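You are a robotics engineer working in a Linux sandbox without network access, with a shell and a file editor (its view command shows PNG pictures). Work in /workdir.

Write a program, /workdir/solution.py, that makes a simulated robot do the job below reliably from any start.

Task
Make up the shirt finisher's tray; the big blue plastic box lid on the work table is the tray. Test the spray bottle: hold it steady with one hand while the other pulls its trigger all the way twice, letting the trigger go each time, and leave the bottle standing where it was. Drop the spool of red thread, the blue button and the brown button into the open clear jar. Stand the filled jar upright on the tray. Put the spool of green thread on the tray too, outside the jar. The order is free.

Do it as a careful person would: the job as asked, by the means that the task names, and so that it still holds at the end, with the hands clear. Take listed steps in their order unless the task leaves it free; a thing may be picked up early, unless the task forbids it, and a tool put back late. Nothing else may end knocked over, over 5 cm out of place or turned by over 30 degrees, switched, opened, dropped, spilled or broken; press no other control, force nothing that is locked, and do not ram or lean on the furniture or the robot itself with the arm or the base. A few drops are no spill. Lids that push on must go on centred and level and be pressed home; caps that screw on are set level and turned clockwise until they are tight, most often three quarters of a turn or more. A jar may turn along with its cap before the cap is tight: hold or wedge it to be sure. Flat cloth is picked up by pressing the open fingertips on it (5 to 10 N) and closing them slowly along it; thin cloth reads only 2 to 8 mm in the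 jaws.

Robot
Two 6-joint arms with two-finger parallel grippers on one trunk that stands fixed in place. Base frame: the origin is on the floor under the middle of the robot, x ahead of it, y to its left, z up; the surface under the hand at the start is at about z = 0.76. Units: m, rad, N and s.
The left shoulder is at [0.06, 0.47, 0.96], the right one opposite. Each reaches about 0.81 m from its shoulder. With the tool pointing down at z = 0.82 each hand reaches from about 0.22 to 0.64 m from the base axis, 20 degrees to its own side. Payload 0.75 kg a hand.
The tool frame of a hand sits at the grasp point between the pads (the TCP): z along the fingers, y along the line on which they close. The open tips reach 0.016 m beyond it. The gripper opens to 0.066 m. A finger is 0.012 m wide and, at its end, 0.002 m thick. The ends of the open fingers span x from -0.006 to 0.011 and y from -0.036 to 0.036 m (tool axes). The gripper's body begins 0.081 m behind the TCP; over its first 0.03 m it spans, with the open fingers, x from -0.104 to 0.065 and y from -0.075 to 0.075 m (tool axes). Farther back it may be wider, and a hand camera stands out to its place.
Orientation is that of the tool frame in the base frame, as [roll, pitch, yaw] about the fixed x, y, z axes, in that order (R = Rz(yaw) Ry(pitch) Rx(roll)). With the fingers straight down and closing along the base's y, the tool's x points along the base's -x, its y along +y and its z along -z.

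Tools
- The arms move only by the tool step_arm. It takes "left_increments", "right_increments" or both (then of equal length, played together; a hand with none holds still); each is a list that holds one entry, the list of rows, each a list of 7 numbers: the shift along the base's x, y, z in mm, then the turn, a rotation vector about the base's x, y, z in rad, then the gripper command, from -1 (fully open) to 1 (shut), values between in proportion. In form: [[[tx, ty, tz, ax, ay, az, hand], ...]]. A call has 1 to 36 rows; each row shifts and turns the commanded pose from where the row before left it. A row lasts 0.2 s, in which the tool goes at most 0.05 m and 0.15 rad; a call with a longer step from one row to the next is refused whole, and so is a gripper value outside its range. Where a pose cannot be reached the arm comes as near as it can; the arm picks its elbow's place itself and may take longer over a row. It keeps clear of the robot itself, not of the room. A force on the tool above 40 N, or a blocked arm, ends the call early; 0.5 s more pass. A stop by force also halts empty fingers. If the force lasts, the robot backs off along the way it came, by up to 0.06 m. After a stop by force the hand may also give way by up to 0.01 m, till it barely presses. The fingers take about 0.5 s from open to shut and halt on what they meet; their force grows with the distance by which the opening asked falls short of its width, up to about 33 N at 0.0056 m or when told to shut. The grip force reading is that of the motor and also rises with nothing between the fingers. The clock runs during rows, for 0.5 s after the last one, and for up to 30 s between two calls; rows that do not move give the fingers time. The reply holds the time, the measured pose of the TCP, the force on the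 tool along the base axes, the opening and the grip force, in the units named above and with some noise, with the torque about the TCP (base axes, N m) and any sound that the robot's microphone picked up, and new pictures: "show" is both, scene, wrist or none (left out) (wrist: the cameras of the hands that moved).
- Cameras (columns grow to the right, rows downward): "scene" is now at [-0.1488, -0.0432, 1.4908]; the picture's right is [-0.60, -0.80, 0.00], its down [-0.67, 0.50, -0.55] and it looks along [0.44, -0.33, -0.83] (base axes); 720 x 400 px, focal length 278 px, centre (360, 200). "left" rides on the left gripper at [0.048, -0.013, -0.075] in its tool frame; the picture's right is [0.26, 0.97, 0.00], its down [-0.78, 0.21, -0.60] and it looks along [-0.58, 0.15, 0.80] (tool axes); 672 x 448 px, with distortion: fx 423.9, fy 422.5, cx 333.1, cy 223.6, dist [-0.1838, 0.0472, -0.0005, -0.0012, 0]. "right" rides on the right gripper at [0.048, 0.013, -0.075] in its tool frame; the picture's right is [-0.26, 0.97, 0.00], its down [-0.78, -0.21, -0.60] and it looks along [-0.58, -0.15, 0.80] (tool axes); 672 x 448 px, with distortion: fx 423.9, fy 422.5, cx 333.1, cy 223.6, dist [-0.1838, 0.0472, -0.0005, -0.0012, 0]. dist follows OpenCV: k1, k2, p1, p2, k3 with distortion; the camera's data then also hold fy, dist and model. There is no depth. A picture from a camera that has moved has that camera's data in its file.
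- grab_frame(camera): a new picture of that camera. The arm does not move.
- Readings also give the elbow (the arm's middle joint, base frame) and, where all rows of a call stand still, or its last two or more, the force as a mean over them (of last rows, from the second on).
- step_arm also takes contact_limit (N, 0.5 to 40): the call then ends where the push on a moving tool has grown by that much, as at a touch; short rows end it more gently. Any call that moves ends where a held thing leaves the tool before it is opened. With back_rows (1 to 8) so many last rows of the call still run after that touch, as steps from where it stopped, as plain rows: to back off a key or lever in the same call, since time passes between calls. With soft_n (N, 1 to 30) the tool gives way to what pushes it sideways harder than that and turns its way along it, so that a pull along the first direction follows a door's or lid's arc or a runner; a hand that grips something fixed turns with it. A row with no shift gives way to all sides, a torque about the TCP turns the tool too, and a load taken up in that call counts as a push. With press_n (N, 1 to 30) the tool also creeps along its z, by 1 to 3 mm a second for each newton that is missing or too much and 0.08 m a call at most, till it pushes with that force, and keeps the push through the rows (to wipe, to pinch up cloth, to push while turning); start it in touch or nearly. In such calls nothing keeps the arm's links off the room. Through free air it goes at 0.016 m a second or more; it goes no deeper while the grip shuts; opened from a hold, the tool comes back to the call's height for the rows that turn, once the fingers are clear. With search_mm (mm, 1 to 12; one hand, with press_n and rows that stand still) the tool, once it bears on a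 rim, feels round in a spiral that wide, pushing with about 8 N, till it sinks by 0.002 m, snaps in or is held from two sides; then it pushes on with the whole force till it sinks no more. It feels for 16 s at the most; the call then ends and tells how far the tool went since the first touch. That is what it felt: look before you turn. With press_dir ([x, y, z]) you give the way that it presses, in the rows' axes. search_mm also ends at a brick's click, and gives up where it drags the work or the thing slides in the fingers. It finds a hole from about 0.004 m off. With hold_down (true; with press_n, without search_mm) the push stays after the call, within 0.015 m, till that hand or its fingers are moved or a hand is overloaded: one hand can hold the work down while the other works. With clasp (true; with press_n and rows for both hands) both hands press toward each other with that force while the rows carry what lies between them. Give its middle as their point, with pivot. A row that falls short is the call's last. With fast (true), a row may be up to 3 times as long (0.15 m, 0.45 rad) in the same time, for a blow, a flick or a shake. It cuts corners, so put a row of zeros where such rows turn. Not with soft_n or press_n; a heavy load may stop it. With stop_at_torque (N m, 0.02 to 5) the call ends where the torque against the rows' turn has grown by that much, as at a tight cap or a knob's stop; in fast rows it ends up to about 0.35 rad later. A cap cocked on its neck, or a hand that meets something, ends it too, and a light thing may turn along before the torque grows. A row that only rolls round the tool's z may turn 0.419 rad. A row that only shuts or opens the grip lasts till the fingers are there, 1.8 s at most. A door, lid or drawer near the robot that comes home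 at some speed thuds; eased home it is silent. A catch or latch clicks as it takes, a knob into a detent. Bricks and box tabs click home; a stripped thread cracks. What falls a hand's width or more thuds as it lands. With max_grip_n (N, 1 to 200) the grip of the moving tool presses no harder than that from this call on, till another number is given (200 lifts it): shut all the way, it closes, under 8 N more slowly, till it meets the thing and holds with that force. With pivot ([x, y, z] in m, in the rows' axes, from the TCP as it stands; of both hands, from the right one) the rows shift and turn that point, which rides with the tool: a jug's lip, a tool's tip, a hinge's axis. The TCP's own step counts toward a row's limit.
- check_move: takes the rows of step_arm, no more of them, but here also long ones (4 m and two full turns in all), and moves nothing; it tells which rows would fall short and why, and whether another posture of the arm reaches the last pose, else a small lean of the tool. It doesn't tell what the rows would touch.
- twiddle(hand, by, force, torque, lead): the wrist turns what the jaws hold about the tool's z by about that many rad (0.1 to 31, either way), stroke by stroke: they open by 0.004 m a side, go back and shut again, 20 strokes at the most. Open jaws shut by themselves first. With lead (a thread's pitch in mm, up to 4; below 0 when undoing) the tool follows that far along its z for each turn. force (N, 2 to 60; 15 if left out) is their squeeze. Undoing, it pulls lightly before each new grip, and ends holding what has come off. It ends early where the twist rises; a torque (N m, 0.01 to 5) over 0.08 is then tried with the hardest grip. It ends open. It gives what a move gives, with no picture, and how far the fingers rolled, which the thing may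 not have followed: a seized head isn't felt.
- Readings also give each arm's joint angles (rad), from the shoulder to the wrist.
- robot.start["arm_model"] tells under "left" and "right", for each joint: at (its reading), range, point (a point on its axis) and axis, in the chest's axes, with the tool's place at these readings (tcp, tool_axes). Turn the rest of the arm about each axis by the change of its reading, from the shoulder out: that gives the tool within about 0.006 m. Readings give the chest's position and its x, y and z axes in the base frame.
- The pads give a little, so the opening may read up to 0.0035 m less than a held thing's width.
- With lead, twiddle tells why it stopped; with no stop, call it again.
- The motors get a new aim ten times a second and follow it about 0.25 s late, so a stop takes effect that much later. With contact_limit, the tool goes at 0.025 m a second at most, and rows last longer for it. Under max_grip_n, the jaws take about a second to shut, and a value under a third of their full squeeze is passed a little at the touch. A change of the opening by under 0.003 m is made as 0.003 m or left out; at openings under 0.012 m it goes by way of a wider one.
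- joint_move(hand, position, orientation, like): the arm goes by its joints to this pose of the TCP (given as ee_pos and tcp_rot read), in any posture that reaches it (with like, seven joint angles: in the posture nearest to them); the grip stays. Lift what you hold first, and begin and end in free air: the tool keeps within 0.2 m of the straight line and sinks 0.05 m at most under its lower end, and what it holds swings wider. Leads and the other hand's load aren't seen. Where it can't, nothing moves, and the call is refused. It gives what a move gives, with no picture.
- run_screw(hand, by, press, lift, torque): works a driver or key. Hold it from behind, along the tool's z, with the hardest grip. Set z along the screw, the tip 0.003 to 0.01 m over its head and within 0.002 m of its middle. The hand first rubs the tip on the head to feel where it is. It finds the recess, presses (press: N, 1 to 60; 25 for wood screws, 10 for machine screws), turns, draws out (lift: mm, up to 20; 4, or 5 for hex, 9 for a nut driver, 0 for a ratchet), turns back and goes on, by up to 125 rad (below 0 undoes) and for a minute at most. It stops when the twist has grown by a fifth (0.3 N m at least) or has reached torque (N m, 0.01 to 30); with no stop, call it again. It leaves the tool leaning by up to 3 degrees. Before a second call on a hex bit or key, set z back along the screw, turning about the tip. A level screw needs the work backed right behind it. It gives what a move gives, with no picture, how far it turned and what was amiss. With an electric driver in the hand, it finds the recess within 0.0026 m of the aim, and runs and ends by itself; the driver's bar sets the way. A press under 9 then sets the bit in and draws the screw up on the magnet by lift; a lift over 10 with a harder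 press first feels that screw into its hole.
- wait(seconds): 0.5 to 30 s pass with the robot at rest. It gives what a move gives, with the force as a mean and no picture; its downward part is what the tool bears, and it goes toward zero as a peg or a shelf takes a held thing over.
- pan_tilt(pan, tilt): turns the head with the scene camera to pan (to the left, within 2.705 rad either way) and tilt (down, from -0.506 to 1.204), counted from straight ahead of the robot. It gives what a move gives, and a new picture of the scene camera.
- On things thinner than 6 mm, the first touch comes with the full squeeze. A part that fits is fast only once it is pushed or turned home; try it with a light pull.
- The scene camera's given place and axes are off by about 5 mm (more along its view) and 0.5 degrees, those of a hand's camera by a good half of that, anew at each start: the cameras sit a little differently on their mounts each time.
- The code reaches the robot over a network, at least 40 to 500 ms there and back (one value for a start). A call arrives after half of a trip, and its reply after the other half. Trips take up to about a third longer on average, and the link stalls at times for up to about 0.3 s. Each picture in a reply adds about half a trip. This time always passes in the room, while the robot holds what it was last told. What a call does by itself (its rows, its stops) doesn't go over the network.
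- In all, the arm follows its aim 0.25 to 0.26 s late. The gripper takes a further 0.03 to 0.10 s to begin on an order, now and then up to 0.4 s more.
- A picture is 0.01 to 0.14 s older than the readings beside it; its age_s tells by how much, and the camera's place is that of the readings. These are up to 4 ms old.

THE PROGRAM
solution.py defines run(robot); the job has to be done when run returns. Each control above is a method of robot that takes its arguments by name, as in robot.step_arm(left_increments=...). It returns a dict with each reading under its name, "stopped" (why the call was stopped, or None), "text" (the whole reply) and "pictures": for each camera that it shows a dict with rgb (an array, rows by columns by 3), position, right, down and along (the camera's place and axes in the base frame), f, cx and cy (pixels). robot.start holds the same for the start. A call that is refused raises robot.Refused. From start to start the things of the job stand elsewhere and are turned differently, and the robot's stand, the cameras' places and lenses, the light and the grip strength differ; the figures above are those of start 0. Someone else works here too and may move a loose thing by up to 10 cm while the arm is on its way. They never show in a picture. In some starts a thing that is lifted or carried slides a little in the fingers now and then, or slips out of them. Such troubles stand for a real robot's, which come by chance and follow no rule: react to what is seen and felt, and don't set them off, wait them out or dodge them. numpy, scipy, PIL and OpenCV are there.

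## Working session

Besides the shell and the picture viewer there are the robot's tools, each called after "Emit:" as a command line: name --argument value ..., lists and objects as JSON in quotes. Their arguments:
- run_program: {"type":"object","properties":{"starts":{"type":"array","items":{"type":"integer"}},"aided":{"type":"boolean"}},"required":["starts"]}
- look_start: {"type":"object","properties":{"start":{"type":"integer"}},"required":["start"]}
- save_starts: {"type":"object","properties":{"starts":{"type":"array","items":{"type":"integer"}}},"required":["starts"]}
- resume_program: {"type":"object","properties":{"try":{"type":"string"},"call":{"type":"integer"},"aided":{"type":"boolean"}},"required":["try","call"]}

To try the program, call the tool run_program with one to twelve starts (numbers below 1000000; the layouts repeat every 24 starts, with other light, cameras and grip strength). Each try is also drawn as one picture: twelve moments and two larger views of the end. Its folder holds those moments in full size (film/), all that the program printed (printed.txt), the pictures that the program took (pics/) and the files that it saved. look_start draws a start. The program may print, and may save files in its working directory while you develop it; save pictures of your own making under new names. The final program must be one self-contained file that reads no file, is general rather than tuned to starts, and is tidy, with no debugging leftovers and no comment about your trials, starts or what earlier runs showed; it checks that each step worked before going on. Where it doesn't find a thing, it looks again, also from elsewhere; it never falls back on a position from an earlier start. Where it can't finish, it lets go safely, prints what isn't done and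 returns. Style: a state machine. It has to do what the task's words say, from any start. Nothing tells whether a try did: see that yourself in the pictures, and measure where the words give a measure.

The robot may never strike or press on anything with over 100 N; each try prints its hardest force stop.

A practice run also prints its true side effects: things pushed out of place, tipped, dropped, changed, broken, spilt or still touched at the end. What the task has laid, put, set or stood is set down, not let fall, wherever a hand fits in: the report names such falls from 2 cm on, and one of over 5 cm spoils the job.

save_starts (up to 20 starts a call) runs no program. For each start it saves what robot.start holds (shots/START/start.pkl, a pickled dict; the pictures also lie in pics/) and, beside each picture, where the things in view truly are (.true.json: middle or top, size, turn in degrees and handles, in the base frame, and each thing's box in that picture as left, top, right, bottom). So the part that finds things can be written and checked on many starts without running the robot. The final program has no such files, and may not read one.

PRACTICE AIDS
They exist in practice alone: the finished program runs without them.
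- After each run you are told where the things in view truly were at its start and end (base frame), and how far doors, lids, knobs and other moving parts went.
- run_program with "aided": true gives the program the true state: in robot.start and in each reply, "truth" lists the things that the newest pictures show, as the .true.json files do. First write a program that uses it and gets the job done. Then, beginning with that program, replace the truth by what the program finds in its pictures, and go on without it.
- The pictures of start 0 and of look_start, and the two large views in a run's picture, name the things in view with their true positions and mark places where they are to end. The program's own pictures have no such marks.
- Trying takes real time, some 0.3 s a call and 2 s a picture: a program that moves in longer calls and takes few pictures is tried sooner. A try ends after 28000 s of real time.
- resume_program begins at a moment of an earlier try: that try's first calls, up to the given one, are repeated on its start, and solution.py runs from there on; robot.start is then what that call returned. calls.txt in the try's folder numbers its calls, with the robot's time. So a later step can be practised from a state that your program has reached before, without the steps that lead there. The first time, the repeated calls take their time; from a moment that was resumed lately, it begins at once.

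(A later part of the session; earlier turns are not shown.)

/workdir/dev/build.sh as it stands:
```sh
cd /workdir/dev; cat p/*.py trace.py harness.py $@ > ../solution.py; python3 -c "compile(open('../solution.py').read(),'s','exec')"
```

```bash
cd /workdir && sed -n 290,545p dev/p/6_job.py; cat dev/trace.py dev/harness.py dev/only_spray.py dev/ed.py
```

```text
        """Makes sure by feel, and by a picture if one is given, that the thing still sits in the fingers as it should."""
        if not hold.firm():
            raise Failure("it has slipped out of the fingers")
        _, axes = hold.arm.pose
        if view and hold.thing.kind != "button" and abs(axes[2, 2] + np.cos(hold.tilt)) < 0.05:
            due = hold.in_hand()
            found = refine(due, [view.with_load()], 0.026, plane=np.array([UP, unit(np.cross(UP, axes[:, 1]))]))
            trace("in hand", self, due, found)
            if found.edge > 0.7 and np.linalg.norm(found.place - due.place) > 0.008:
                raise Failure("it has slid in the fingers")

    def let_go(self, arm):
        """Opens the fingers gently and draws them back."""
        arm.open(min(arm.gap + 0.022, FULL_GAP), 3)
        position, axes = forward(arm.side, arm.target)
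        for length in (RETREAT, 0.6 * RETREAT, 0.3 * RETREAT):
            goal = position - length * axes[:, 2] + 0.004 * UP
            if reachable(arm.solve(between(position, goal, 8), axes)).all():
                arm.slide(goal)
                break

    def squeeze(self, holder, arm, tcp, axes, ahead):
        """Pushes the trigger to its stop while the holder pushes back, then lets it go. Returns how deep it went."""
        home, resting = holder.q, holder.pose[0]
        states, depths = [[(arm.target, arm.bias), (holder.target, holder.bias)]], [(tcp - arm.pose[0]) @ ahead]
        while len(states) < 30 and depths[-1] < TRIGGER_STROKE + 0.012:
            if depths[-1] > 0.6 * TRIGGER_STROKE and len(depths) > 4 and depths[-1] - depths[-5] < 0.0015:
                break
            q = arm.solve(tcp - (max(depths) + 0.005) * ahead, axes)
            if not reachable(q):
                break
            states.append([(q, arm.bias + 0.5 * (arm.target - arm.q)), (holder.target, holder.bias + 0.8 * (home - holder.q))])
            move_together([arm, holder], states[-1:] * 2)
            depths.append((tcp - arm.pose[0] + holder.pose[0] - resting) @ ahead)
            trace("push", self, arm, tcp, ahead, depths[-1], resting)
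            if arm.force @ ahead > 33:
                break
        holder.photograph()
        move_together([arm, holder], states[::-1])
        trace("push", self, arm, tcp, ahead, 0, resting)
        return depths[-1]

    # ------------------------------------------------------------ the states

    def explore(self):
        """Photographs the table with both hands, calibrates the arms and finds the things."""
        right, left = self.arms
        self.things = {}
        views = self.survey(right, [(0.55, -0.35), (0.55, -0.08), (0.4, -0.2)])
        x, y = next(iter(colour_peaks("tray", views, WORK_LOW, WORK_HIGH, 1)), (0.6, -0.2, 0))[:2]
        views += self.survey(right, [(x, y)] + [(0.33, y + side) for side in (-0.17, -0.1, -0.04, 0.02, 0.08, 0.14)], views)
        views += self.survey(left, [(0.5, y + 0.1)] + [(0.35, y + side) for side in (-0.03, 0.03, 0.08, 0.12, 0.16, 0.2)])
        matches = match_features(views)
        if calibrate(self.arms, views, matches) < 120:
            raise Failure("the pictures do not agree")
        for name in NAMES:
            self.seek(name, views)
        calibrate(self.arms, views, matches, landmarks(list(self.things.values()), views))
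        self.things = {name: refine(thing, views, 0.008, self.others(name)) for name, thing in self.things.items()}
        trace("explored", self)
        return self.choose

    def choose(self):
        """Looks over the table and picks the next step that can be done."""
        self.step = self.hold = None
        self.review([name for name in NAMES if name not in self.in_jar])
        if "unknown" in self.obstacles():
            raise Failure("not found: " + ", ".join(name for name in NAMES if name not in {*self.things, *self.in_jar}))
        steps = [step for step in self.open_steps() if self.setbacks[step] < 7]
        for self.step in steps:
            self.hold, self.spots = self.plan(self.step)
            if self.hold:
                return self.steady_bottle if self.step == "spray test" else self.pick_up
        for self.step in steps:
            self.setbacks[self.step] += 1
            self.hold, self.spots = self.plan_room(self.step)
            if self.hold:
                return self.pick_up
        self.step = None
        if steps:
            raise Failure("no way found to do: " + ", ".join(steps))
        return self.finish

    def pick_up(self):
        hold, arm = self.hold, self.hold.arm
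        self.grasp(hold)
        position, axes = arm.pose
        arm.carried, self.returning = hold.thing, False
        arm.load = (np.vstack([corners[::4] for corners, _ in hold.thing.parts()]) - position) @ axes
        self.set_on_tray.discard(hold.thing.name)
        if hold.thing.kind == "bottle" and self.bottle_home is None:
            self.bottle_home = hold.thing.place
        lifted = position + (0.015 if hold.thing.kind == "bottle" else CARRY_HEIGHT) * UP
        hold.lifted = arm.solve(lifted, axes)
        arm.slide(lifted, step=0.006)
        self.check_hold(hold, None if hold.thing.kind == "button" else arm.photograph())
        return self.drop_in_jar if self.spots is None else self.set_down

    def drop_in_jar(self):
        hold, arm, name = self.hold, self.hold.arm, self.hold.thing.name
        q, tcp, axes, merit = self.over_jar(hold)
        best = (merit - 0.3 * self.effort(arm, q)).argmax()
        if not np.isfinite(merit[best]):
            raise Failure("the jar's mouth is out of reach")
        offset = tcp[best] - self.things["jar"].place
        self.travel(arm, q[best])
        view = arm.photograph()
        self.check_hold(hold, view)
        if not self.confirm("jar", view, 0.005):
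            raise Failure("the jar is no longer where it was")
        tcp = self.things["jar"].place + offset
        arm.slide(tcp + 0.02 * UP, axes[best], 0.005)
        arm.settle()
        self.guarded(arm, tcp, axes[best])
        arm.settle(0.002)
        self.check_hold(hold)
        trace("at", self, arm, tcp)
        del self.things[name]
        arm.open(arm.gap + 0.014, 3)
        arm.slide(tcp + 0.04 * UP)
        arm.open()
        return self.check_jar

    def check_jar(self):
        """Looks into the jar for what was dropped and, failing that, makes sure that it has not ended beside it."""
        name, jar = self.hold.thing.name, self.things["jar"]
        self.in_jar.add(name)
        views = [self.look([jar], [], (0.21, 0.25), (0.0, 0.03))]
        found = search(name, views, jar.place[:2] - 0.03, jar.place[:2] + 0.03, {})
        trace("seek", self, name, found)
        if found and np.linalg.norm((found.place - jar.place)[:2]) < jar.reach:
            return self.choose
        for _ in range(3):
            views.append(self.look([jar], views))
        found = search(name, views, jar.place[:2] - 0.18, jar.place[:2] + 0.18, self.things)
        trace("seek", self, name, found)
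        if found and np.linalg.norm((found.place - jar.place)[:2]) > jar.reach + 0.008:
            self.things[name] = found
            self.in_jar.remove(name)
            raise Failure("it has missed the jar")
        return self.choose

    def set_down(self):
        hold, arm, name = self.hold, self.hold.arm, self.hold.thing.name
        yaws = np.array([hold.yaw]) if name == "bottle" or self.returning else YAWS
        q, tcp, axes, merit = self.over_spots(hold, np.sign(arm.q[4]), self.spots, yaws)
        merit = np.zeros(1) if self.returning else merit - 0.2 * self.effort(arm, q)
        some = np.argsort(-merit)[:min(40, np.isfinite(merit).sum())]
        best = some[self.carry(arm, tcp[some], axes[some], -merit[some], hold.tilt)]
        self.check_hold(hold)
        if not self.returning and name != "bottle":
            self.watch(arm.photograph(), ["tray"])
        arm.touch_down()
        trace("at", self, arm, tcp[best])
        self.check_hold(hold)
        self.things[name] = hold.in_hand()
        self.things[name].place[2] = self.spots[0, 2]
        self.let_go(arm)
        if self.spots[0, 2] > TABLE:
            self.set_on_tray.add(name)
        if name == "bottle" and np.linalg.norm(self.things[name].place - self.bottle_home) < 0.015:
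            self.bottle_home = None
        return self.choose

    def put_back(self):
        """Takes a thing back to where it was picked up."""
        self.returning = True
        if self.spots is None:
            self.travel(self.hold.arm, self.hold.lifted)
        self.spots = self.hold.thing.place[None]
        return self.set_down

    def steady_bottle(self):
        """One hand takes hold of the bottle and the other comes up to the trigger."""
        holder, arm = self.hold.arm, self.hold.arm.partner
        self.grasp(self.hold)
        merit, standoff = self.trigger_push(arm, (holder.q, holder.gap))
        if not np.isfinite(merit):
            raise Failure("the trigger is out of reach")
        arm.open(0.0)
        self.travel(arm, standoff)
        return self.pull_trigger

    def pull_trigger(self):
        holder, arm, bottle = self.hold.arm, self.hold.arm.partner, self.things["bottle"]
        standoff, axes = forward(arm.side, arm.target)
        ahead = heading(bottle.yaw)
        sprayer = refine(Thing("sprayer", bottle.place, bottle.yaw), [arm.photograph()], 0.012,
                         plane=np.array([UP, np.cross(UP, ahead)]))
        trace("in hand", self, bottle, sprayer)
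        if not convincing(sprayer):
            raise Failure("the trigger is not where it should be")
        if self.pulls == 2:
            return self.leave_bottle
        tcp = sprayer.place + spin(2, bottle.yaw) @ TRIGGER_SPOT - axes @ TIP
        self.guarded(arm, tcp + 0.01 * ahead, axes)
        arm.settle()
        depth = self.squeeze(holder, arm, tcp, axes, ahead)
        arm.slide(standoff, axes)
        self.check_hold(self.hold)
        if not 0.6 * TRIGGER_STROKE < depth < TRIGGER_STROKE + 0.012:
            raise Failure("the trigger did not go to its stop")
        self.pulls += 1
        return self.pull_trigger

    def leave_bottle(self):
        holder, arm = self.hold.arm, self.hold.arm.partner
        self.park(arm)
        arm.open()
        self.let_go(holder)
        return self.choose

    def recover(self):
        """Puts back what a hand still holds, and draws the hands back from what they are near."""
        hold = self.hold
        if hold and hold.arm.carried:
            if hold.firm() and not self.returning:
                return self.put_back
            if hold.firm():
                hold.arm.touch_down()
            self.things[hold.thing.name] = hold.in_hand()
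            self.things[hold.thing.name].place[2] = TABLE
            self.let_go(hold.arm)
        for arm in (hold.arm.partner, hold.arm) if hold else self.arms:
            if self.clearance(arm, arm.q) < 0.5 * MARGIN:
                self.let_go(arm)
            arm.open()
        if self.setbacks[None] > 3:
            return self.finish
        return self.choose if self.things else self.explore

    def finish(self):
        for arm in sorted(self.arms, key=lambda arm: arm.pose[0][2], reverse=True):
            self.park(arm)
        return self.report

    def give_up(self):
        for arm in self.arms:
            with contextlib.suppress(Failure):
                if arm.carried:
                    arm.touch_down()
                self.let_go(arm)
        return self.report

    def report(self):
        print("Not done: " + ", ".join(self.open_steps()) if self.open_steps() else "The job is done.")


def run(robot):
    Job(robot).run()
def trace(what, job, *a):
    r = job.arms[0].robot; n = len(getattr(r, 'log', [])) - 1; mm = lambda v: (np.asarray(v) * 1000).round(1)
    out = None
    if what == "confirm":
        name, view, share, f = a; out = 'confirm %s %s sh%.2f e%.2f c%.2f %s' % (name, view.arm.side[0], share, f.edge, f.colour, mm(f.place - job.things[name].place)[:2])
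    elif what == 'seek':
        name, f = a; out = 'seek %s ' % name + ('%s %.0f %s e%.2f c%.2f s%.1f' % (mm(f.place), np.degrees(f.yaw), 'lying' * f.lying, f.edge, f.colour, f.shown) if f else 'None')
    elif what == 'hold':
        h, m = a; out = 'hold %s %.2f' % (h and '%s %s %.0f %.0f %s' % (h.thing.name, h.arm.side, np.degrees(h.yaw), np.degrees(h.tilt), h.standoff.round(2)), m)
    elif what in ('at', 'shut'):
        arm, tcp = a; out = '%s err %s F %s gap %s' % (what, mm(arm.pose[0] - tcp), arm.force, arm.gap)
    elif what == 'in hand':
        d, f = a; out = 'inhand %s %s e%.2f c%.2f s%.2f' % (f.name, mm(f.place - d.place), f.edge, f.colour, f.shown)
    elif what == 'push':
        arm, tcp, ahead, d, rest = a; h = arm.partner
        ang = [t.get('now') for t in r.log[-1][2].get('truth', []) if t['name'] == 'spray trigger'] if hasattr(r, 'log') else ''
        out = 'push %s side %s dz %s holder %s F %.1f %.1f |%.0f| gap %s lead %s %s' % (mm(d), mm((arm.pose[0] - tcp) @ np.cross(UP, ahead)), mm((arm.pose[0] - tcp)[2]), mm((rest - h.pose[0]) @ ahead), arm.force @ ahead, h.force @ ahead, np.linalg.norm(h.force), h.gap, mm((h.sent[0] - forward(h.side, h.reading)[0]) @ ahead), ang)
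    elif what == 'explored':
        out = 'explored ' + ' | '.join('%s %s' % (np.degrees(arm.errors[:6]).round(1), mm(arm.errors[6:9])) for arm in job.arms)
    note(n, out)
    if hasattr(r, 'extra') and what in ('confirm', 'explored', 'hold', 'seek'): r.extra.append((what, n, {k: (t.place, t.yaw, t.lying) for k, t in job.things.items()}, [arm.errors for arm in job.arms]))
def note(n, out):
    print(n, out)

# ---- development harness
import builtins, pickle, time, traceback
np.set_printoptions(precision=4, suppress=True, linewidth=170)
NOTES = []
def note(n, out): NOTES.append(f'{n} {out}')
def print(*a):
    s = ' '.join(map(str, a)); NOTES.append('>> ' + s); builtins.print(s[-600:] if 'Traceback' in s else s[:110])
class Logged:
    def __init__(s, robot):
        s._r = robot; s.start = robot.start; s.Refused = robot.Refused; s.log = [('start', {}, robot.start)]; s.extra = []
    def __getattr__(s, name):
        f = getattr(s._r, name)
        def g(**kw):
            r = f(**kw); s.log.append((name, kw, r))
            if r.get('stopped'): note(len(s.log) - 1, 'STOPPED ' + r['stopped'][:170])
            return r
        return g
    def save(s):
        open('notes.txt', 'w').write('\n'.join(NOTES) + '\n')
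        for n, k, r in s.log:
            for p in r.get('pictures', {}).values():
                if isinstance(p.get('rgb'), np.ndarray): p['png'] = cv2.imencode('.webp', p['rgb'][..., ::-1], [cv2.IMWRITE_WEBP_QUALITY, 101])[1]; p['rgb'] = None
        pickle.dump((s.log, s.extra), open('log.pkl', 'wb'))
_follow = Arm.follow
def _logged_follow(self, path, **o):
    r = _follow(self, path, **o)
    if len(path) and hasattr(self.robot, 'extra'):
        self.robot.extra.append(('follow', len(self.robot.log) - 1, self.side, self.target.copy(), self.q.copy(), self.drift.copy(), self.bias.copy(), self.sent, self.errors.copy(), o))
    return r
Arm.follow = _logged_follow
_run = run
def run(robot):
    robot = Logged(robot); t = time.process_time()
    try: _run(robot)
    except Exception: print(traceback.format_exc())
    finally:
        print('cpu', round(time.process_time() - t)); robot.save()

Job.open_steps = lambda self: ["spray test"] * (self.pulls < 2) + ["bottle"] * (self.bottle_home is not None)
def sub(f,a,b):
    f=f if '/' in f or f.endswith('.py') else '/workdir/dev/p/'+{'1':'1_base','2':'2_arm','3':'3_view','4':'4_things','5':'5_plan','6':'6_job'}[f]+'.py'
    s=open(f).read(); assert s.count(a)==1,(f,s.count(a),a); open(f,'w').write(s.replace(a,b))
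```

```bash
cd /workdir && sh dev/build.sh
```

```text
(no output)
```

Emit:
run_program --starts '[0,2,3]' --aided true

```text
start 0: the program ran to its end; ended at 1035 s after 402 calls; force stops 0; side effects: none; picture: runs/011_start0/film.png
truly, at the start (base frame, m): spray bottle middle [0.41, -0.11, 0.86], turned -180.0 degrees; spray trigger middle [0.375, -0.129, 0.967], turned to -0.0 degrees (shut 0.0, open 20.0); thread spool middle [0.31, -0.149, 0.781], turned -165.0 degrees; pin jar middle [0.337, -0.226, 0.826], turned -86.0 degrees; button middle [0.262, -0.234, 0.762], turned -87.0 degrees; button middle [0.365, -0.313, 0.762], turned -10.0 degrees; box lid middle [0.6, -0.19, 0.772], turned -90.0 degrees; thread spool middle [0.341, -0.027, 0.781], turned 89.0 degrees; iron heat dial middle [0.307, 0.457, 0.853], turned to 0.0 degrees (shut 0.0, open 270.0); iron middle [0.3, 0.455, 0.867], turned -166.0 degrees; spray head middle [0.398, -0.114, 0.892], turned 180.0 degrees; folded white shirt middle [0.417, 0.24, 0.795], its own corners (two of the hem, then the upper outer ends) [[0.584, 0.267, 0.792], [0.581, 0.212, 0.793], [0.52, 0.257, 0.791], [0.516, 0.214, 0.796]], the middle of its top edge [0.606, 0.237, 0.789], 26% lying open; hang tag middle [0.516, 0.254, 0.803], its own corners [[0.55, 0.219, 0.8], [0.528, 0.301, 0.8], [0.483, 0.289, 0.803], [0.505, 0.207, 0.803]], 100% lying open; stiff black shirt middle [0.458, 0.26, 0.779], turned -87.0 degrees; tag string middle [0.541, 0.197, 0.802]
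truly, at the end (base frame, m): spray bottle middle [0.41, -0.11, 0.86], turned -180.0 degrees; spray trigger middle [0.375, -0.129, 0.967], turned to -0.0 degrees (shut 0.0, open 20.0); thread spool middle [0.53, -0.185, 0.809], turned -105.0 degrees; pin jar middle [0.532, -0.169, 0.845], turned -102.0 degrees; button middle [0.531, -0.187, 0.785], turned -117.0 degrees; button middle [0.535, -0.163, 0.785], turned 14.0 degrees; box lid middle [0.6, -0.19, 0.772], turned -90.0 degrees; thread spool middle [0.524, -0.274, 0.801], turned -47.0 degrees; iron heat dial middle [0.307, 0.457, 0.853], turned to 0.0 degrees (shut 0.0, open 270.0); iron middle [0.3, 0.455, 0.867], turned -166.0 degrees; spray head middle [0.398, -0.114, 0.892], turned 180.0 degrees; folded white shirt middle [0.417, 0.24, 0.795], its own corners (two of the hem, then the upper outer ends) [[0.584, 0.267, 0.792], [0.581, 0.212, 0.793], [0.52, 0.257, 0.791], [0.516, 0.214, 0.796]], the middle of its top edge [0.606, 0.237, 0.789], 26% lying open
truly, parts that move: spray trigger turns from 0 (shut) to 20 (open) degrees: -0 at the start, -0 to -0 on the way, -0 at the end; iron heat dial turns from 0 (shut) to 270 (open) degrees: 0 at the start, 0 to 0 on the way, 0 at the end
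brown button: it is no longer where it was
red spool: the jar is no longer where it was
red spool: it has slid in the fingers
spray test: the jar is no longer where it was
spray test: the jar is no longer where it was
spray test: the jar is no longer where it was
spray test: the jar is no longer where it was
spray test: the jar is no longer where it was
spray test: the jar is no longer where it was
spray test: the jar is no longer where it was
Not done: spray test
cpu 42

start 2: the program ran to its end; ended at 986 s after 380 calls; force stops 0; side effects: none; picture: runs/011_start2/film.png
truly, at the start (base frame, m): spray bottle middle [0.41, -0.06, 0.86], turned 180.0 degrees; spray trigger middle [0.375, -0.079, 0.967], turned to -0.0 degrees (shut 0.0, open 20.0); thread spool middle [0.322, -0.096, 0.781], turned 85.0 degrees; pin jar middle [0.377, -0.197, 0.826], turned -59.0 degrees; button middle [0.331, -0.316, 0.762], turned -34.0 degrees; button middle [0.284, -0.324, 0.762], turned -12.0 degrees; box lid middle [0.6, -0.14, 0.772], turned -90.0 degrees; thread spool middle [0.289, -0.041, 0.781], turned 84.0 degrees; iron heat dial middle [0.307, 0.507, 0.853], turned to 0.0 degrees (shut 0.0, open 270.0); iron middle [0.3, 0.505, 0.867], turned -166.0 degrees; spray head middle [0.398, -0.064, 0.892], turned 180.0 degrees; folded white shirt middle [0.417, 0.289, 0.795], its own corners (two of the hem, then the upper outer ends) [[0.585, 0.317, 0.792], [0.581, 0.262, 0.793], [0.52, 0.307, 0.791], [0.516, 0.264, 0.796]], the middle of its top edge [0.607, 0.287, 0.789], 26% lying open; hang tag middle [0.516, 0.304, 0.803], its own corners [[0.55, 0.269, 0.8], [0.528, 0.351, 0.8], [0.483, 0.339, 0.803], [0.505, 0.257, 0.803]], 100%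 lying open; stiff black shirt middle [0.458, 0.31, 0.779], turned -87.0 degrees; stiff black shirt middle [0.445, 0.278, 0.766], turned -89.0 degrees
truly, at the end (base frame, m): spray bottle middle [0.41, -0.06, 0.86], turned 180.0 degrees; spray trigger middle [0.375, -0.079, 0.967], turned to -0.0 degrees (shut 0.0, open 20.0); thread spool middle [0.548, -0.105, 0.807], turned 136.0 degrees; pin jar middle [0.542, -0.106, 0.845], turned -129.0 degrees; button middle [0.541, -0.103, 0.785], turned -88.0 degrees; button middle [0.522, -0.11, 0.787], turned -128.0 degrees; box lid middle [0.6, -0.14, 0.772], turned -90.0 degrees; thread spool middle [0.528, -0.218, 0.801], turned 129.0 degrees; iron heat dial middle [0.307, 0.507, 0.853], turned to 0.0 degrees (shut 0.0, open 270.0); iron middle [0.3, 0.505, 0.867], turned -166.0 degrees; folded white shirt middle [0.417, 0.289, 0.795], its own corners (two of the hem, then the upper outer ends) [[0.585, 0.317, 0.792], [0.581, 0.262, 0.793], [0.52, 0.307, 0.791], [0.516, 0.264, 0.796]], the middle of its top edge [0.607, 0.287, 0.789], 26% lying open; stiff black shirt middle [0.458, 0.31, 0.779], turned -87.0 degrees; hang tag middle [0.516, 0.304, 0.803], its own corners [[0.55, 0.269, 0.8], [0.528, 0.351, 0.8], [0.483, 0.339, 0.803], [0.505, 0.257, 0.803]], 100% lying open; stiff black shirt middle [0.445, 0.278, 0.766], turned -89.0 degrees
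truly, parts that move: spray trigger turns from 0 (shut) to 20 (open) degrees: -0 at the start, -0 to -0 on the way, -0 at the end; iron heat dial turns from 0 (shut) to 270 (open) degrees: 0 at the start, 0 to 0 on the way, 0 at the end
looking: not found: bottle
red spool: the jar is no longer where it was
spray test: the jar is no longer where it was
spray test: it is no longer where it was
spray test: it is no longer where it was
spray test: the jar is no longer where it was
spray test: it is no longer where it was
spray test: the jar is no longer where it was
spray test: the jar is no longer where it was
Not done: spray test
cpu 47

start 3: the program ran to its end; ended at 1049 s after 481 calls; force stops 0; side effects: none; picture: runs/011_start3/film.png
truly, at the start (base frame, m): spray bottle middle [0.41, -0.06, 0.86], turned 180.0 degrees; spray trigger middle [0.375, -0.079, 0.967], turned to -0.0 degrees (shut 0.0, open 20.0); thread spool middle [0.322, -0.216, 0.781], turned -41.0 degrees; pin jar middle [0.399, -0.273, 0.826], turned -70.0 degrees; button middle [0.293, -0.135, 0.762], turned -34.0 degrees; button middle [0.429, -0.354, 0.762], turned -2.0 degrees; box lid middle [0.6, -0.14, 0.772], turned -90.0 degrees; thread spool middle [0.297, -0.025, 0.781], turned 51.0 degrees; iron heat dial middle [0.307, 0.507, 0.853], turned to 0.0 degrees (shut 0.0, open 270.0); iron middle [0.3, 0.505, 0.867], turned -166.0 degrees; spray head middle [0.398, -0.064, 0.892], turned 180.0 degrees; folded white shirt middle [0.417, 0.289, 0.795], its own corners (two of the hem, then the upper outer ends) [[0.585, 0.317, 0.792], [0.581, 0.262, 0.793], [0.52, 0.307, 0.791], [0.516, 0.264, 0.796]], the middle of its top edge [0.607, 0.287,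 0.789], 26% lying open; hang tag middle [0.516, 0.304, 0.803], its own corners [[0.55, 0.269, 0.8], [0.528, 0.351, 0.8], [0.483, 0.339, 0.803], [0.505, 0.257, 0.803]], 100% lying open; stiff black shirt middle [0.458, 0.31, 0.779], turned -87.0 degrees; stiff black shirt middle [0.445, 0.278, 0.766], turned -89.0 degrees; tag string middle [0.541, 0.247, 0.802]
truly, at the end (base frame, m): spray bottle middle [0.41, -0.06, 0.86], turned 180.0 degrees; spray trigger middle [0.375, -0.079, 0.967], turned to -0.0 degrees (shut 0.0, open 20.0); thread spool middle [0.547, -0.109, 0.799], turned -15.0 degrees; pin jar middle [0.541, -0.113, 0.845], turned -120.0 degrees; box lid middle [0.6, -0.14, 0.772], turned -90.0 degrees; thread spool middle [0.528, -0.225, 0.801], turned 19.0 degrees; iron heat dial middle [0.307, 0.507, 0.853], turned to 0.0 degrees (shut 0.0, open 270.0); iron middle [0.3, 0.505, 0.867], turned -166.0 degrees; folded white shirt middle [0.417, 0.289, 0.795], its own corners (two of the hem, then the upper outer ends) [[0.585, 0.317, 0.792], [0.581, 0.262, 0.793], [0.52, 0.307, 0.791], [0.516, 0.264, 0.796]], the middle of its top edge [0.607, 0.287, 0.789], 26% lying open; stiff black shirt middle [0.458, 0.31, 0.779], turned -87.0 degrees; hang tag middle [0.516, 0.304, 0.803], its own corners [[0.55, 0.269, 0.8], [0.528, 0.351, 0.8], [0.483, 0.339, 0.803], [0.505, 0.257, 0.803]], 100% lying open; stiff black shirt middle [0.445, 0.278, 0.766], turned -89.0 degrees
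truly, parts that move: spray trigger turns from 0 (shut) to 20 (open) degrees: -0 at the start, -0 to -0 on the way, -0 at the end; iron heat dial turns from 0 (shut) to 270 (open) degrees: 0 at the start, 0 to 0 on the way, 0 at the end
brown button: the right arm stopped in row 9 (right hand): the held thing left the tool; the commanded pose is
red spool: it has slid in the fingers
red spool: it is no longer where it was
jar: it is no longer where it was
jar: it has slid in the fingers
jar: it is no longer where it was
green spool: it has slid in the fingers
green spool: it has slid in the fingers
spray test: the jar is no longer where it was
spray test: the jar is no longer where it was
spray test: the jar is no longer where it was
spray test: the jar is no longer where it was
spray test: the jar is no longer where it was
spray test: the jar is no longer where it was
spray test: the jar is no longer where it was
Not done: spray test
cpu 46
```

```bash
cd /workdir && ls runs | tail -4 && cat runs/011_start0/notes.txt | cut -c1-200
```

```text
010_start0
011_start0
011_start2
011_start3
45 seek tray [ 599.  -197.1  760. ] -1  e1.83 c0.39 s6.7
45 seek bottle [ 410.9 -114.5  760. ] 208  e1.17 c0.55 s9.5
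45 seek jar [ 335.8 -228.7  760. ] 0  e1.48 c0.00 s10.9
45 seek red spool [ 310.2 -151.7  760. ] 0  e1.78 c0.44 s15.1
45 seek green spool [343.  -30.9 760. ] 0  e1.66 c0.48 s14.2
45 seek blue button [ 261.3 -235.7  760. ] 0  e2.31 c0.64 s14.5
45 seek brown button [ 362.4 -316.3  760. ] 0  e1.88 c0.31 s11.5
45 explored [-1.6 -0.   0.1  2.2  1.5  1.1] [ 6.  -2.9 -6.3] | [ 0.   0.1 -0.1 -2.  -2.2 -2. ] [ 2.6 -1.2 -0. ]
47 confirm bottle l sh0.71 e1.63 c0.46 [-0.2  0.4]
47 confirm jar l sh1.00 e1.67 c0.00 [-0.2  0.4]
47 confirm red spool l sh1.00 e1.65 c0.49 [ 0.2 -1.4]
47 confirm green spool l sh1.00 e1.42 c0.47 [-0.4  0. ]
47 confirm blue button l sh1.00 e1.60 c0.70 [-0.4  0.2]
47 confirm brown button l sh1.00 e1.35 c0.29 [0.  0.8]
49 confirm tray l sh0.52 e1.93 c0.49 [-0.2  4.7]
49 hold blue button right -60 24 [ 1.16  0.29  2.04 -0.38  1.1   2.43] 2.24
54 confirm blue button r sh1.00 e1.97 c0.52 [-0.3  1.6]
56 confirm blue button r sh1.00 e1.75 c0.44 [-0.3  0. ]
59 at err [-1.   0.8 -0. ] F [-0.8  1.3  6.8] gap 0.04
60 shut err [-1.8 -0.7 -0.1] F [-3.65 -1.31  8.12] gap 0.0207
65 confirm jar r sh0.69 e1.25 c0.00 [0.  0.8]
68 at err [ 0.4 -0.4 -0.9] F [2.6 1.4 5.3] gap 0.0207
75 seek blue button [ 337.5 -250.2  760. ] 0  e1.13 c0.25 s1.0
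78 confirm tray r sh0.47 e1.71 c0.49 [-1.9 -7.2]
78 confirm bottle r sh0.95 e1.70 c0.65 [ 0.  -0.6]
78 confirm jar r sh0.93 e1.42 c0.00 [ 0.2 -0.8]
78 confirm red spool r sh1.00 e1.28 c0.31 [0.  2.1]
78 confirm green spool r sh1.00 e1.59 c0.55 [0.  0.8]
80 confirm brown button r sh1.00 e1.59 c0.23 [ 0.4 -0.6]
80 hold brown button right -15 -24 [0.29 0.48 1.72 0.22 1.31 0.45] 3.49
83 confirm brown button r sh1.00 e2.04 c0.27 [-0.1  0.2]
85 confirm brown button r sh1.00 e0.08 c0.00 [-5.4 -4.3]
>> brown button: it is no longer where it was
90 confirm tray r sh0.79 e1.76 c0.35 [0.  3.7]
90 confirm bottle r sh1.00 e1.57 c0.79 [-2.9 -1.9]
90 confirm jar r sh0.93 e1.32 c0.00 [-1.7 -1.6]
90 confirm red spool r sh0.80 e1.62 c0.33 [-1.  -1.3]
90 confirm green spool r sh1.00 e1.66 c0.54 [-0.6 -1.2]
90 confirm brown button r sh1.00 e0.07 c0.00 [-4.7  0.6]
92 confirm brown button r sh1.00 e0.09 c0.00 [10. -4.]
92 seek brown button [ 295.7 -296.6  760. ] 0  e1.98 c0.62 s1.0
92 hold brown button right -90 -32 [0.09 0.05 2.52 0.91 0.74 0.92] 3.27
96 confirm brown button r sh1.00 e2.19 c0.55 [0.5 0.5]
98 confirm brown button r sh1.00 e2.12 c0.47 [0.  0.3]
102 at err [-0.7  0.2  0.6] F [-0.27 -0.9  10.28] gap 0.0396
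103 shut err [-1.4 -0.   0.4] F [-1.91 -3.2  12.96] gap 0.0207
110 confirm jar r sh0.65 e1.27 c0.00 [1.4 2.2]
113 at err [-0.3 -0.1 -0.3] F [0.5 1.  5.9] gap 0.0207
120 seek brown button None
126 seek brown button None
128 confirm tray r sh0.65 e2.17 c0.60 [1.9 0.2]
128 confirm bottle r sh0.96 e1.54 c0.71 [2.5 1.8]
128 confirm jar r sh0.94 e1.31 c0.00 [ 0.9 -1. ]
128 confirm red spool r sh1.00 e1.58 c0.00 [1.2 1.2]
130 confirm green spool r sh1.00 e1.47 c0.54 [1.6 1.2]
130 hold red spool right 120 -32 [ 1.2   0.61  1.49 -0.43  1.43 -0.75] 3.39
134 confirm red spool r sh1.00 e1.57 c0.03 [0.4 0.9]
136 confirm red spool r sh1.00 e1.69 c0.00 [0.1 0. ]
137 at err [ 0.5  0.8 -0. ] F [1.  3.6 5.3] gap 0.0536
138 shut err [ 0.5 -0.6 -1. ] F [-0.25  1.62  4.25] gap 0.0235
140 inhand red spool [-0.   0.1 -0.9] e1.34 c0.00 s0.49
146 inhand red spool [ 0.1 -0.  -0.9] e1.63 c0.00 s0.49
>> red spool: the jar is no longer where it was
157 at err [ 3.5  3.7 -2.4] F [1.96 6.45 9.79] gap 0.023
167 confirm tray l sh0.33 e1.22 c0.41 [0.2 5.6]
167 confirm bottle l sh0.91 e1.48 c0.63 [0.  1.2]
167 confirm jar l sh1.00 e1.68 c0.00 [-1.   0.4]
167 confirm red spool l sh1.00 e1.52 c0.49 [-2.1 -1.2]
167 confirm green spool l sh1.00 e1.49 c0.49 [-0.8 -0.8]
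167 hold red spool right 135 -16 [ 1.09  0.4   1.74 -0.3   1.11 -1.12] 3.48
173 confirm red spool r sh1.00 e1.94 c0.00 [1.  2.5]
175 confirm red spool r sh1.00 e1.64 c0.00 [ 0.1 -0.1]
176 at err [1.1 0.9 0.7] F [0.6 3.1 5.3] gap 0.0522
177 shut err [ 0.5 -0.3 -1. ] F [-0.38  1.17  5.18] gap 0.0235
179 inhand red spool [-0.8  0.8 -1.7] e1.66 c0.31 s0.55
184 inhand red spool [ 0.2 -0.   8.1] e1.16 c0.19 s0.52
>> red spool: it has slid in the fingers
193 at err [ 4.3  4.1 -0.8] F [0.44 2.2  9.18] gap 0.0235
201 confirm bottle r sh0.99 e1.44 c0.68 [-0.4 -1.2]
201 confirm jar r sh0.91 e1.63 c0.00 [0.4 0. ]
201 confirm red spool r sh1.00 e1.43 c0.18 [-0.8 -0.4]
201 confirm green spool r sh1.00 e1.70 c0.54 [0.4 0.4]
203 confirm tray r sh0.48 e1.43 c0.36 [-3.5 -6.1]
203 hold red spool right 135 -24 [ 1.17  0.48  1.66 -0.42  1.2  -1.  ] 3.33
209 confirm red spool r sh1.00 e1.79 c0.00 [0.3 0.8]
211 confirm red spool r sh1.00 e1.66 c0.00 [ 0.1 -0.4]
212 at err [ 0.7 -0.2  0.7] F [-0.1  2.1  5.5] gap 0.0524
213 shut err [ 0.7 -1.8 -1. ] F [-0.58  0.72  4.18] gap 0.0232
215 inhand red spool [-1.4  1.4 -1.9] e1.11 c0.00 s0.46
220 inhand red spool [-1.5  0.4 -0.7] e1.75 c0.00 s0.46
220 confirm jar r sh0.42 e1.89 c0.00 [0.3 0.4]
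222 at err [ 1.  -0.5  0.4] F [0.2 1.  5.6] gap 0.0232
229 seek red spool None
235 seek red spool None
238 confirm tray r sh0.39 e1.98 c0.56 [4.1 7.2]
238 confirm bottle r sh0.94 e1.87 c0.37 [0.  1.8]
238 confirm jar r sh1.00 e1.54 c0.00 [0.2 3.3]
238 confirm green spool r sh1.00 e1.47 c0.48 [ 0.2 -0.2]
238 hold jar right -90 -8 [0.63 0.01 1.93 0.12 1.12 2.15] 2.67
241 confirm jar r sh0.94 e1.44 c0.00 [ 0.3 -0.1]
243 confirm jar r sh1.00 e1.11 c0.00 [ 0.  -0.1]
244 at err [-0.2  0.7 -0.2] F [ 0.  -2.1  2.4] gap 0.066
245 shut err [-0.9  1.  -0.7] F [-2.92 -3.51  3.46] gap 0.0462
247 inhand jar [ 0.  -2.  -1.2] e1.10 c0.00 s0.69
253 at err [ 3.   1.7 -0.2] F [-1.75 -2.    8.24] gap 0.0462
260 confirm bottle r sh0.81 e1.60 c0.47 [ 2.5 -0.6]
260 confirm jar r sh1.00 e1.13 c0.00 [-0.6 -1.9]
260 confirm green spool r sh0.87 e0.54 c0.05 [1.  0.8]
262 confirm tray r sh0.46 e1.80 c0.59 [5.4 5.4]
262 confirm green spool r sh1.00 e0.50 c0.00 [ 2.5 -1.2]
262 seek green spool None
264 confirm green spool r sh1.00 e1.61 c0.54 [0.2 1.4]
264 hold green spool right 90 -8 [ 1.04  0.84  0.91 -0.07  1.51 -0.52] 3.17
268 confirm green spool r sh1.00 e1.51 c0.60 [0.6 0. ]
270 confirm green spool r sh1.00 e1.31 c0.49 [0.  0.2]
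271 at err [0.3 0.4 0.3] F [1.1 4.5 4.8] gap 0.0522
272 shut err [ 0.1  0.1 -0.8] F [-0.69  0.31  5.06] gap 0.0232
274 inhand green spool [ 0.  -0.1 -1.1] e1.30 c0.44 s0.60
282 at err [4.9 1.3 0.7] F [-2.54 -0.6   8.82] gap 0.0232
289 confirm tray r sh0.47 e2.09 c0.79 [-1.   0.4]
289 confirm bottle r sh1.00 e1.56 c0.59 [ 0.8 -1.9]
289 confirm jar r sh0.99 e1.01 c0.00 [-0.8 -0.6]
289 confirm green spool r sh1.00 e1.79 c0.26 [-0.8  0.4]
289 hold bottle left 298 85 [-0.99  0.44  2.13  0.11 -0.91 -0.06] 2.93
295 confirm bottle l sh0.70 e1.14 c0.67 [ 2.2 -6.9]
295 confirm jar l sh0.41 e0.60 c0.00 [ 12.9 -10.2]
297 confirm bottle l sh0.70 e1.09 c0.56 [-0.7  1.8]
297 confirm jar l sh0.56 e0.34 c0.00 [13.1 -8.1]
>> spray test: the jar is no longer where it was
304 confirm tray l sh0.42 e1.65 c0.73 [2.5 0. ]
304 confirm bottle l sh0.83 e1.63 c0.16 [-3.5  6.4]
304 confirm jar l sh1.00 e0.93 c0.00 [-0.8  1.1]
304 confirm green spool l sh1.00 e1.66 c0.17 [ 0.4 -1. ]
304 hold bottle left 298 85 [-0.98  0.44  2.14  0.12 -0.92 -0.06] 3.03
310 confirm bottle l sh0.70 e1.12 c0.69 [ 4.4 -8.3]
310 confirm jar l sh0.43 e0.60 c0.00 [ 12.9 -10.6]
312 confirm bottle l sh0.69 e1.09 c0.56 [-1.2  1.3]
312 confirm jar l sh0.56 e0.32 c0.00 [12.9 -9.1]
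>> spray test: the jar is no longer where it was
318 confirm tray l sh0.60 e2.03 c0.45 [-0.8  3.9]
318 confirm bottle l sh0.95 e1.53 c0.31 [-3.1  8.1]
318 confirm jar l sh1.00 e0.92 c0.00 [ 0.4 -0.2]
318 confirm green spool l sh1.00 e1.44 c0.14 [-0.6 -0.6]
318 hold bottle left 298 85 [-0.98  0.43  2.14  0.14 -0.92 -0.07] 3.05
323 confirm bottle l sh0.70 e1.06 c0.67 [  4.5 -10. ]
323 confirm jar l sh0.41 e0.52 c0.00 [ 12.1 -10.4]
325 confirm bottle l sh0.69 e1.04 c0.58 [-1.8  2.5]
325 confirm jar l sh0.56 e0.43 c0.00 [12.6 -9.4]
>> spray test: the jar is no longer where it was
332 confirm tray r sh0.57 e1.93 c0.70 [-0.2 -4.7]
332 confirm bottle r sh0.96 e1.63 c0.49 [-2.7  5.1]
332 confirm jar r sh1.00 e1.12 c0.00 [-1.  -2.1]
332 confirm green spool r sh1.00 e1.71 c0.27 [-0.6  1. ]
332 hold bottle left 298 85 [-0.98  0.44  2.13  0.13 -0.91 -0.07] 2.93
338 confirm bottle l sh0.70 e1.08 c0.69 [ 4.5 -7.8]
338 confirm jar l sh0.43 e0.57 c0.00 [12.9 -8.1]
340 confirm bottle l sh0.68 e1.00 c0.58 [-1.5  2.1]
340 confirm jar l sh0.56 e0.43 c0.00 [13.  -7.1]
>> spray test: the jar is no longer where it was
348 confirm tray r sh0.51 e1.74 c0.74 [ 2.5 -1.2]
348 confirm bottle r sh0.92 e1.42 c0.62 [-3.7  4.5]
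348 confirm jar r sh1.00 e1.00 c0.00 [-0.4 -0.8]
348 confirm green spool r sh1.00 e1.72 c0.21 [ 0.  -0.6]
348 hold bottle left 299 85 [-1.    0.44  2.13  0.1  -0.91 -0.05] 2.93
355 confirm bottle l sh0.69 e1.07 c0.68 [ 5.5 -6.4]
355 confirm jar l sh0.42 e0.60 c0.00 [12.9 -6.1]
357 confirm bottle l sh0.70 e1.00 c0.55 [-1.5  2.6]
357 confirm jar l sh0.56 e0.32 c0.00 [13.1 -5.8]
>> spray test: the jar is no longer where it was
365 confirm tray r sh0.47 e1.81 c0.65 [-2.1  5.6]
365 confirm bottle r sh0.86 e1.66 c0.60 [-3.5  3.3]
365 confirm jar r sh1.00 e1.20 c0.00 [0.8 0.9]
365 confirm green spool r sh1.00 e1.83 c0.15 [0.4 1.1]
365 hold bottle left 299 85 [-1.01  0.44  2.13  0.06 -0.91 -0.03] 2.92
372 confirm bottle l sh0.70 e1.01 c0.68 [ 5.3 -6.2]
372 confirm jar l sh0.43 e0.40 c0.00 [12.9 -8.1]
375 confirm bottle l sh0.70 e1.06 c0.56 [-1.9  3.4]
375 confirm jar l sh0.55 e0.35 c0.00 [13.  -6.6]
>> spray test: the jar is no longer where it was
383 confirm tray r sh0.45 e1.88 c0.61 [-0.2 -5.3]
383 confirm bottle r sh0.58 e1.33 c0.54 [-4.1  2.3]
383 confirm jar r sh1.00 e1.09 c0.00 [-0.4 -0.8]
383 confirm green spool r sh1.00 e1.83 c0.20 [-0.4 -0.6]
383 hold bottle left 298 85 [-1.    0.44  2.13  0.1  -0.91 -0.06] 2.92
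390 confirm bottle l sh0.70 e1.08 c0.68 [ 5.8 -5.7]
390 confirm jar l sh0.43 e0.50 c0.00 [12.1 -6.1]
392 confirm bottle l sh0.71 e1.03 c0.57 [-1.7  2.4]
392 confirm jar l sh0.56 e0.34 c0.00 [12.3 -5.8]
>> spray test: the jar is no longer where it was
400 confirm tray r sh0.43 e1.88 c0.65 [ 0.2 -4.3]
400 confirm bottle r sh0.62 e1.46 c0.45 [-3.7  2.7]
400 confirm jar r sh1.00 e1.00 c0.00 [ 0.6 -0.4]
400 confirm green spool r sh1.00 e1.83 c0.19 [ 0.2 -0.2]
>> Not done: spray test
>> cpu 42
```

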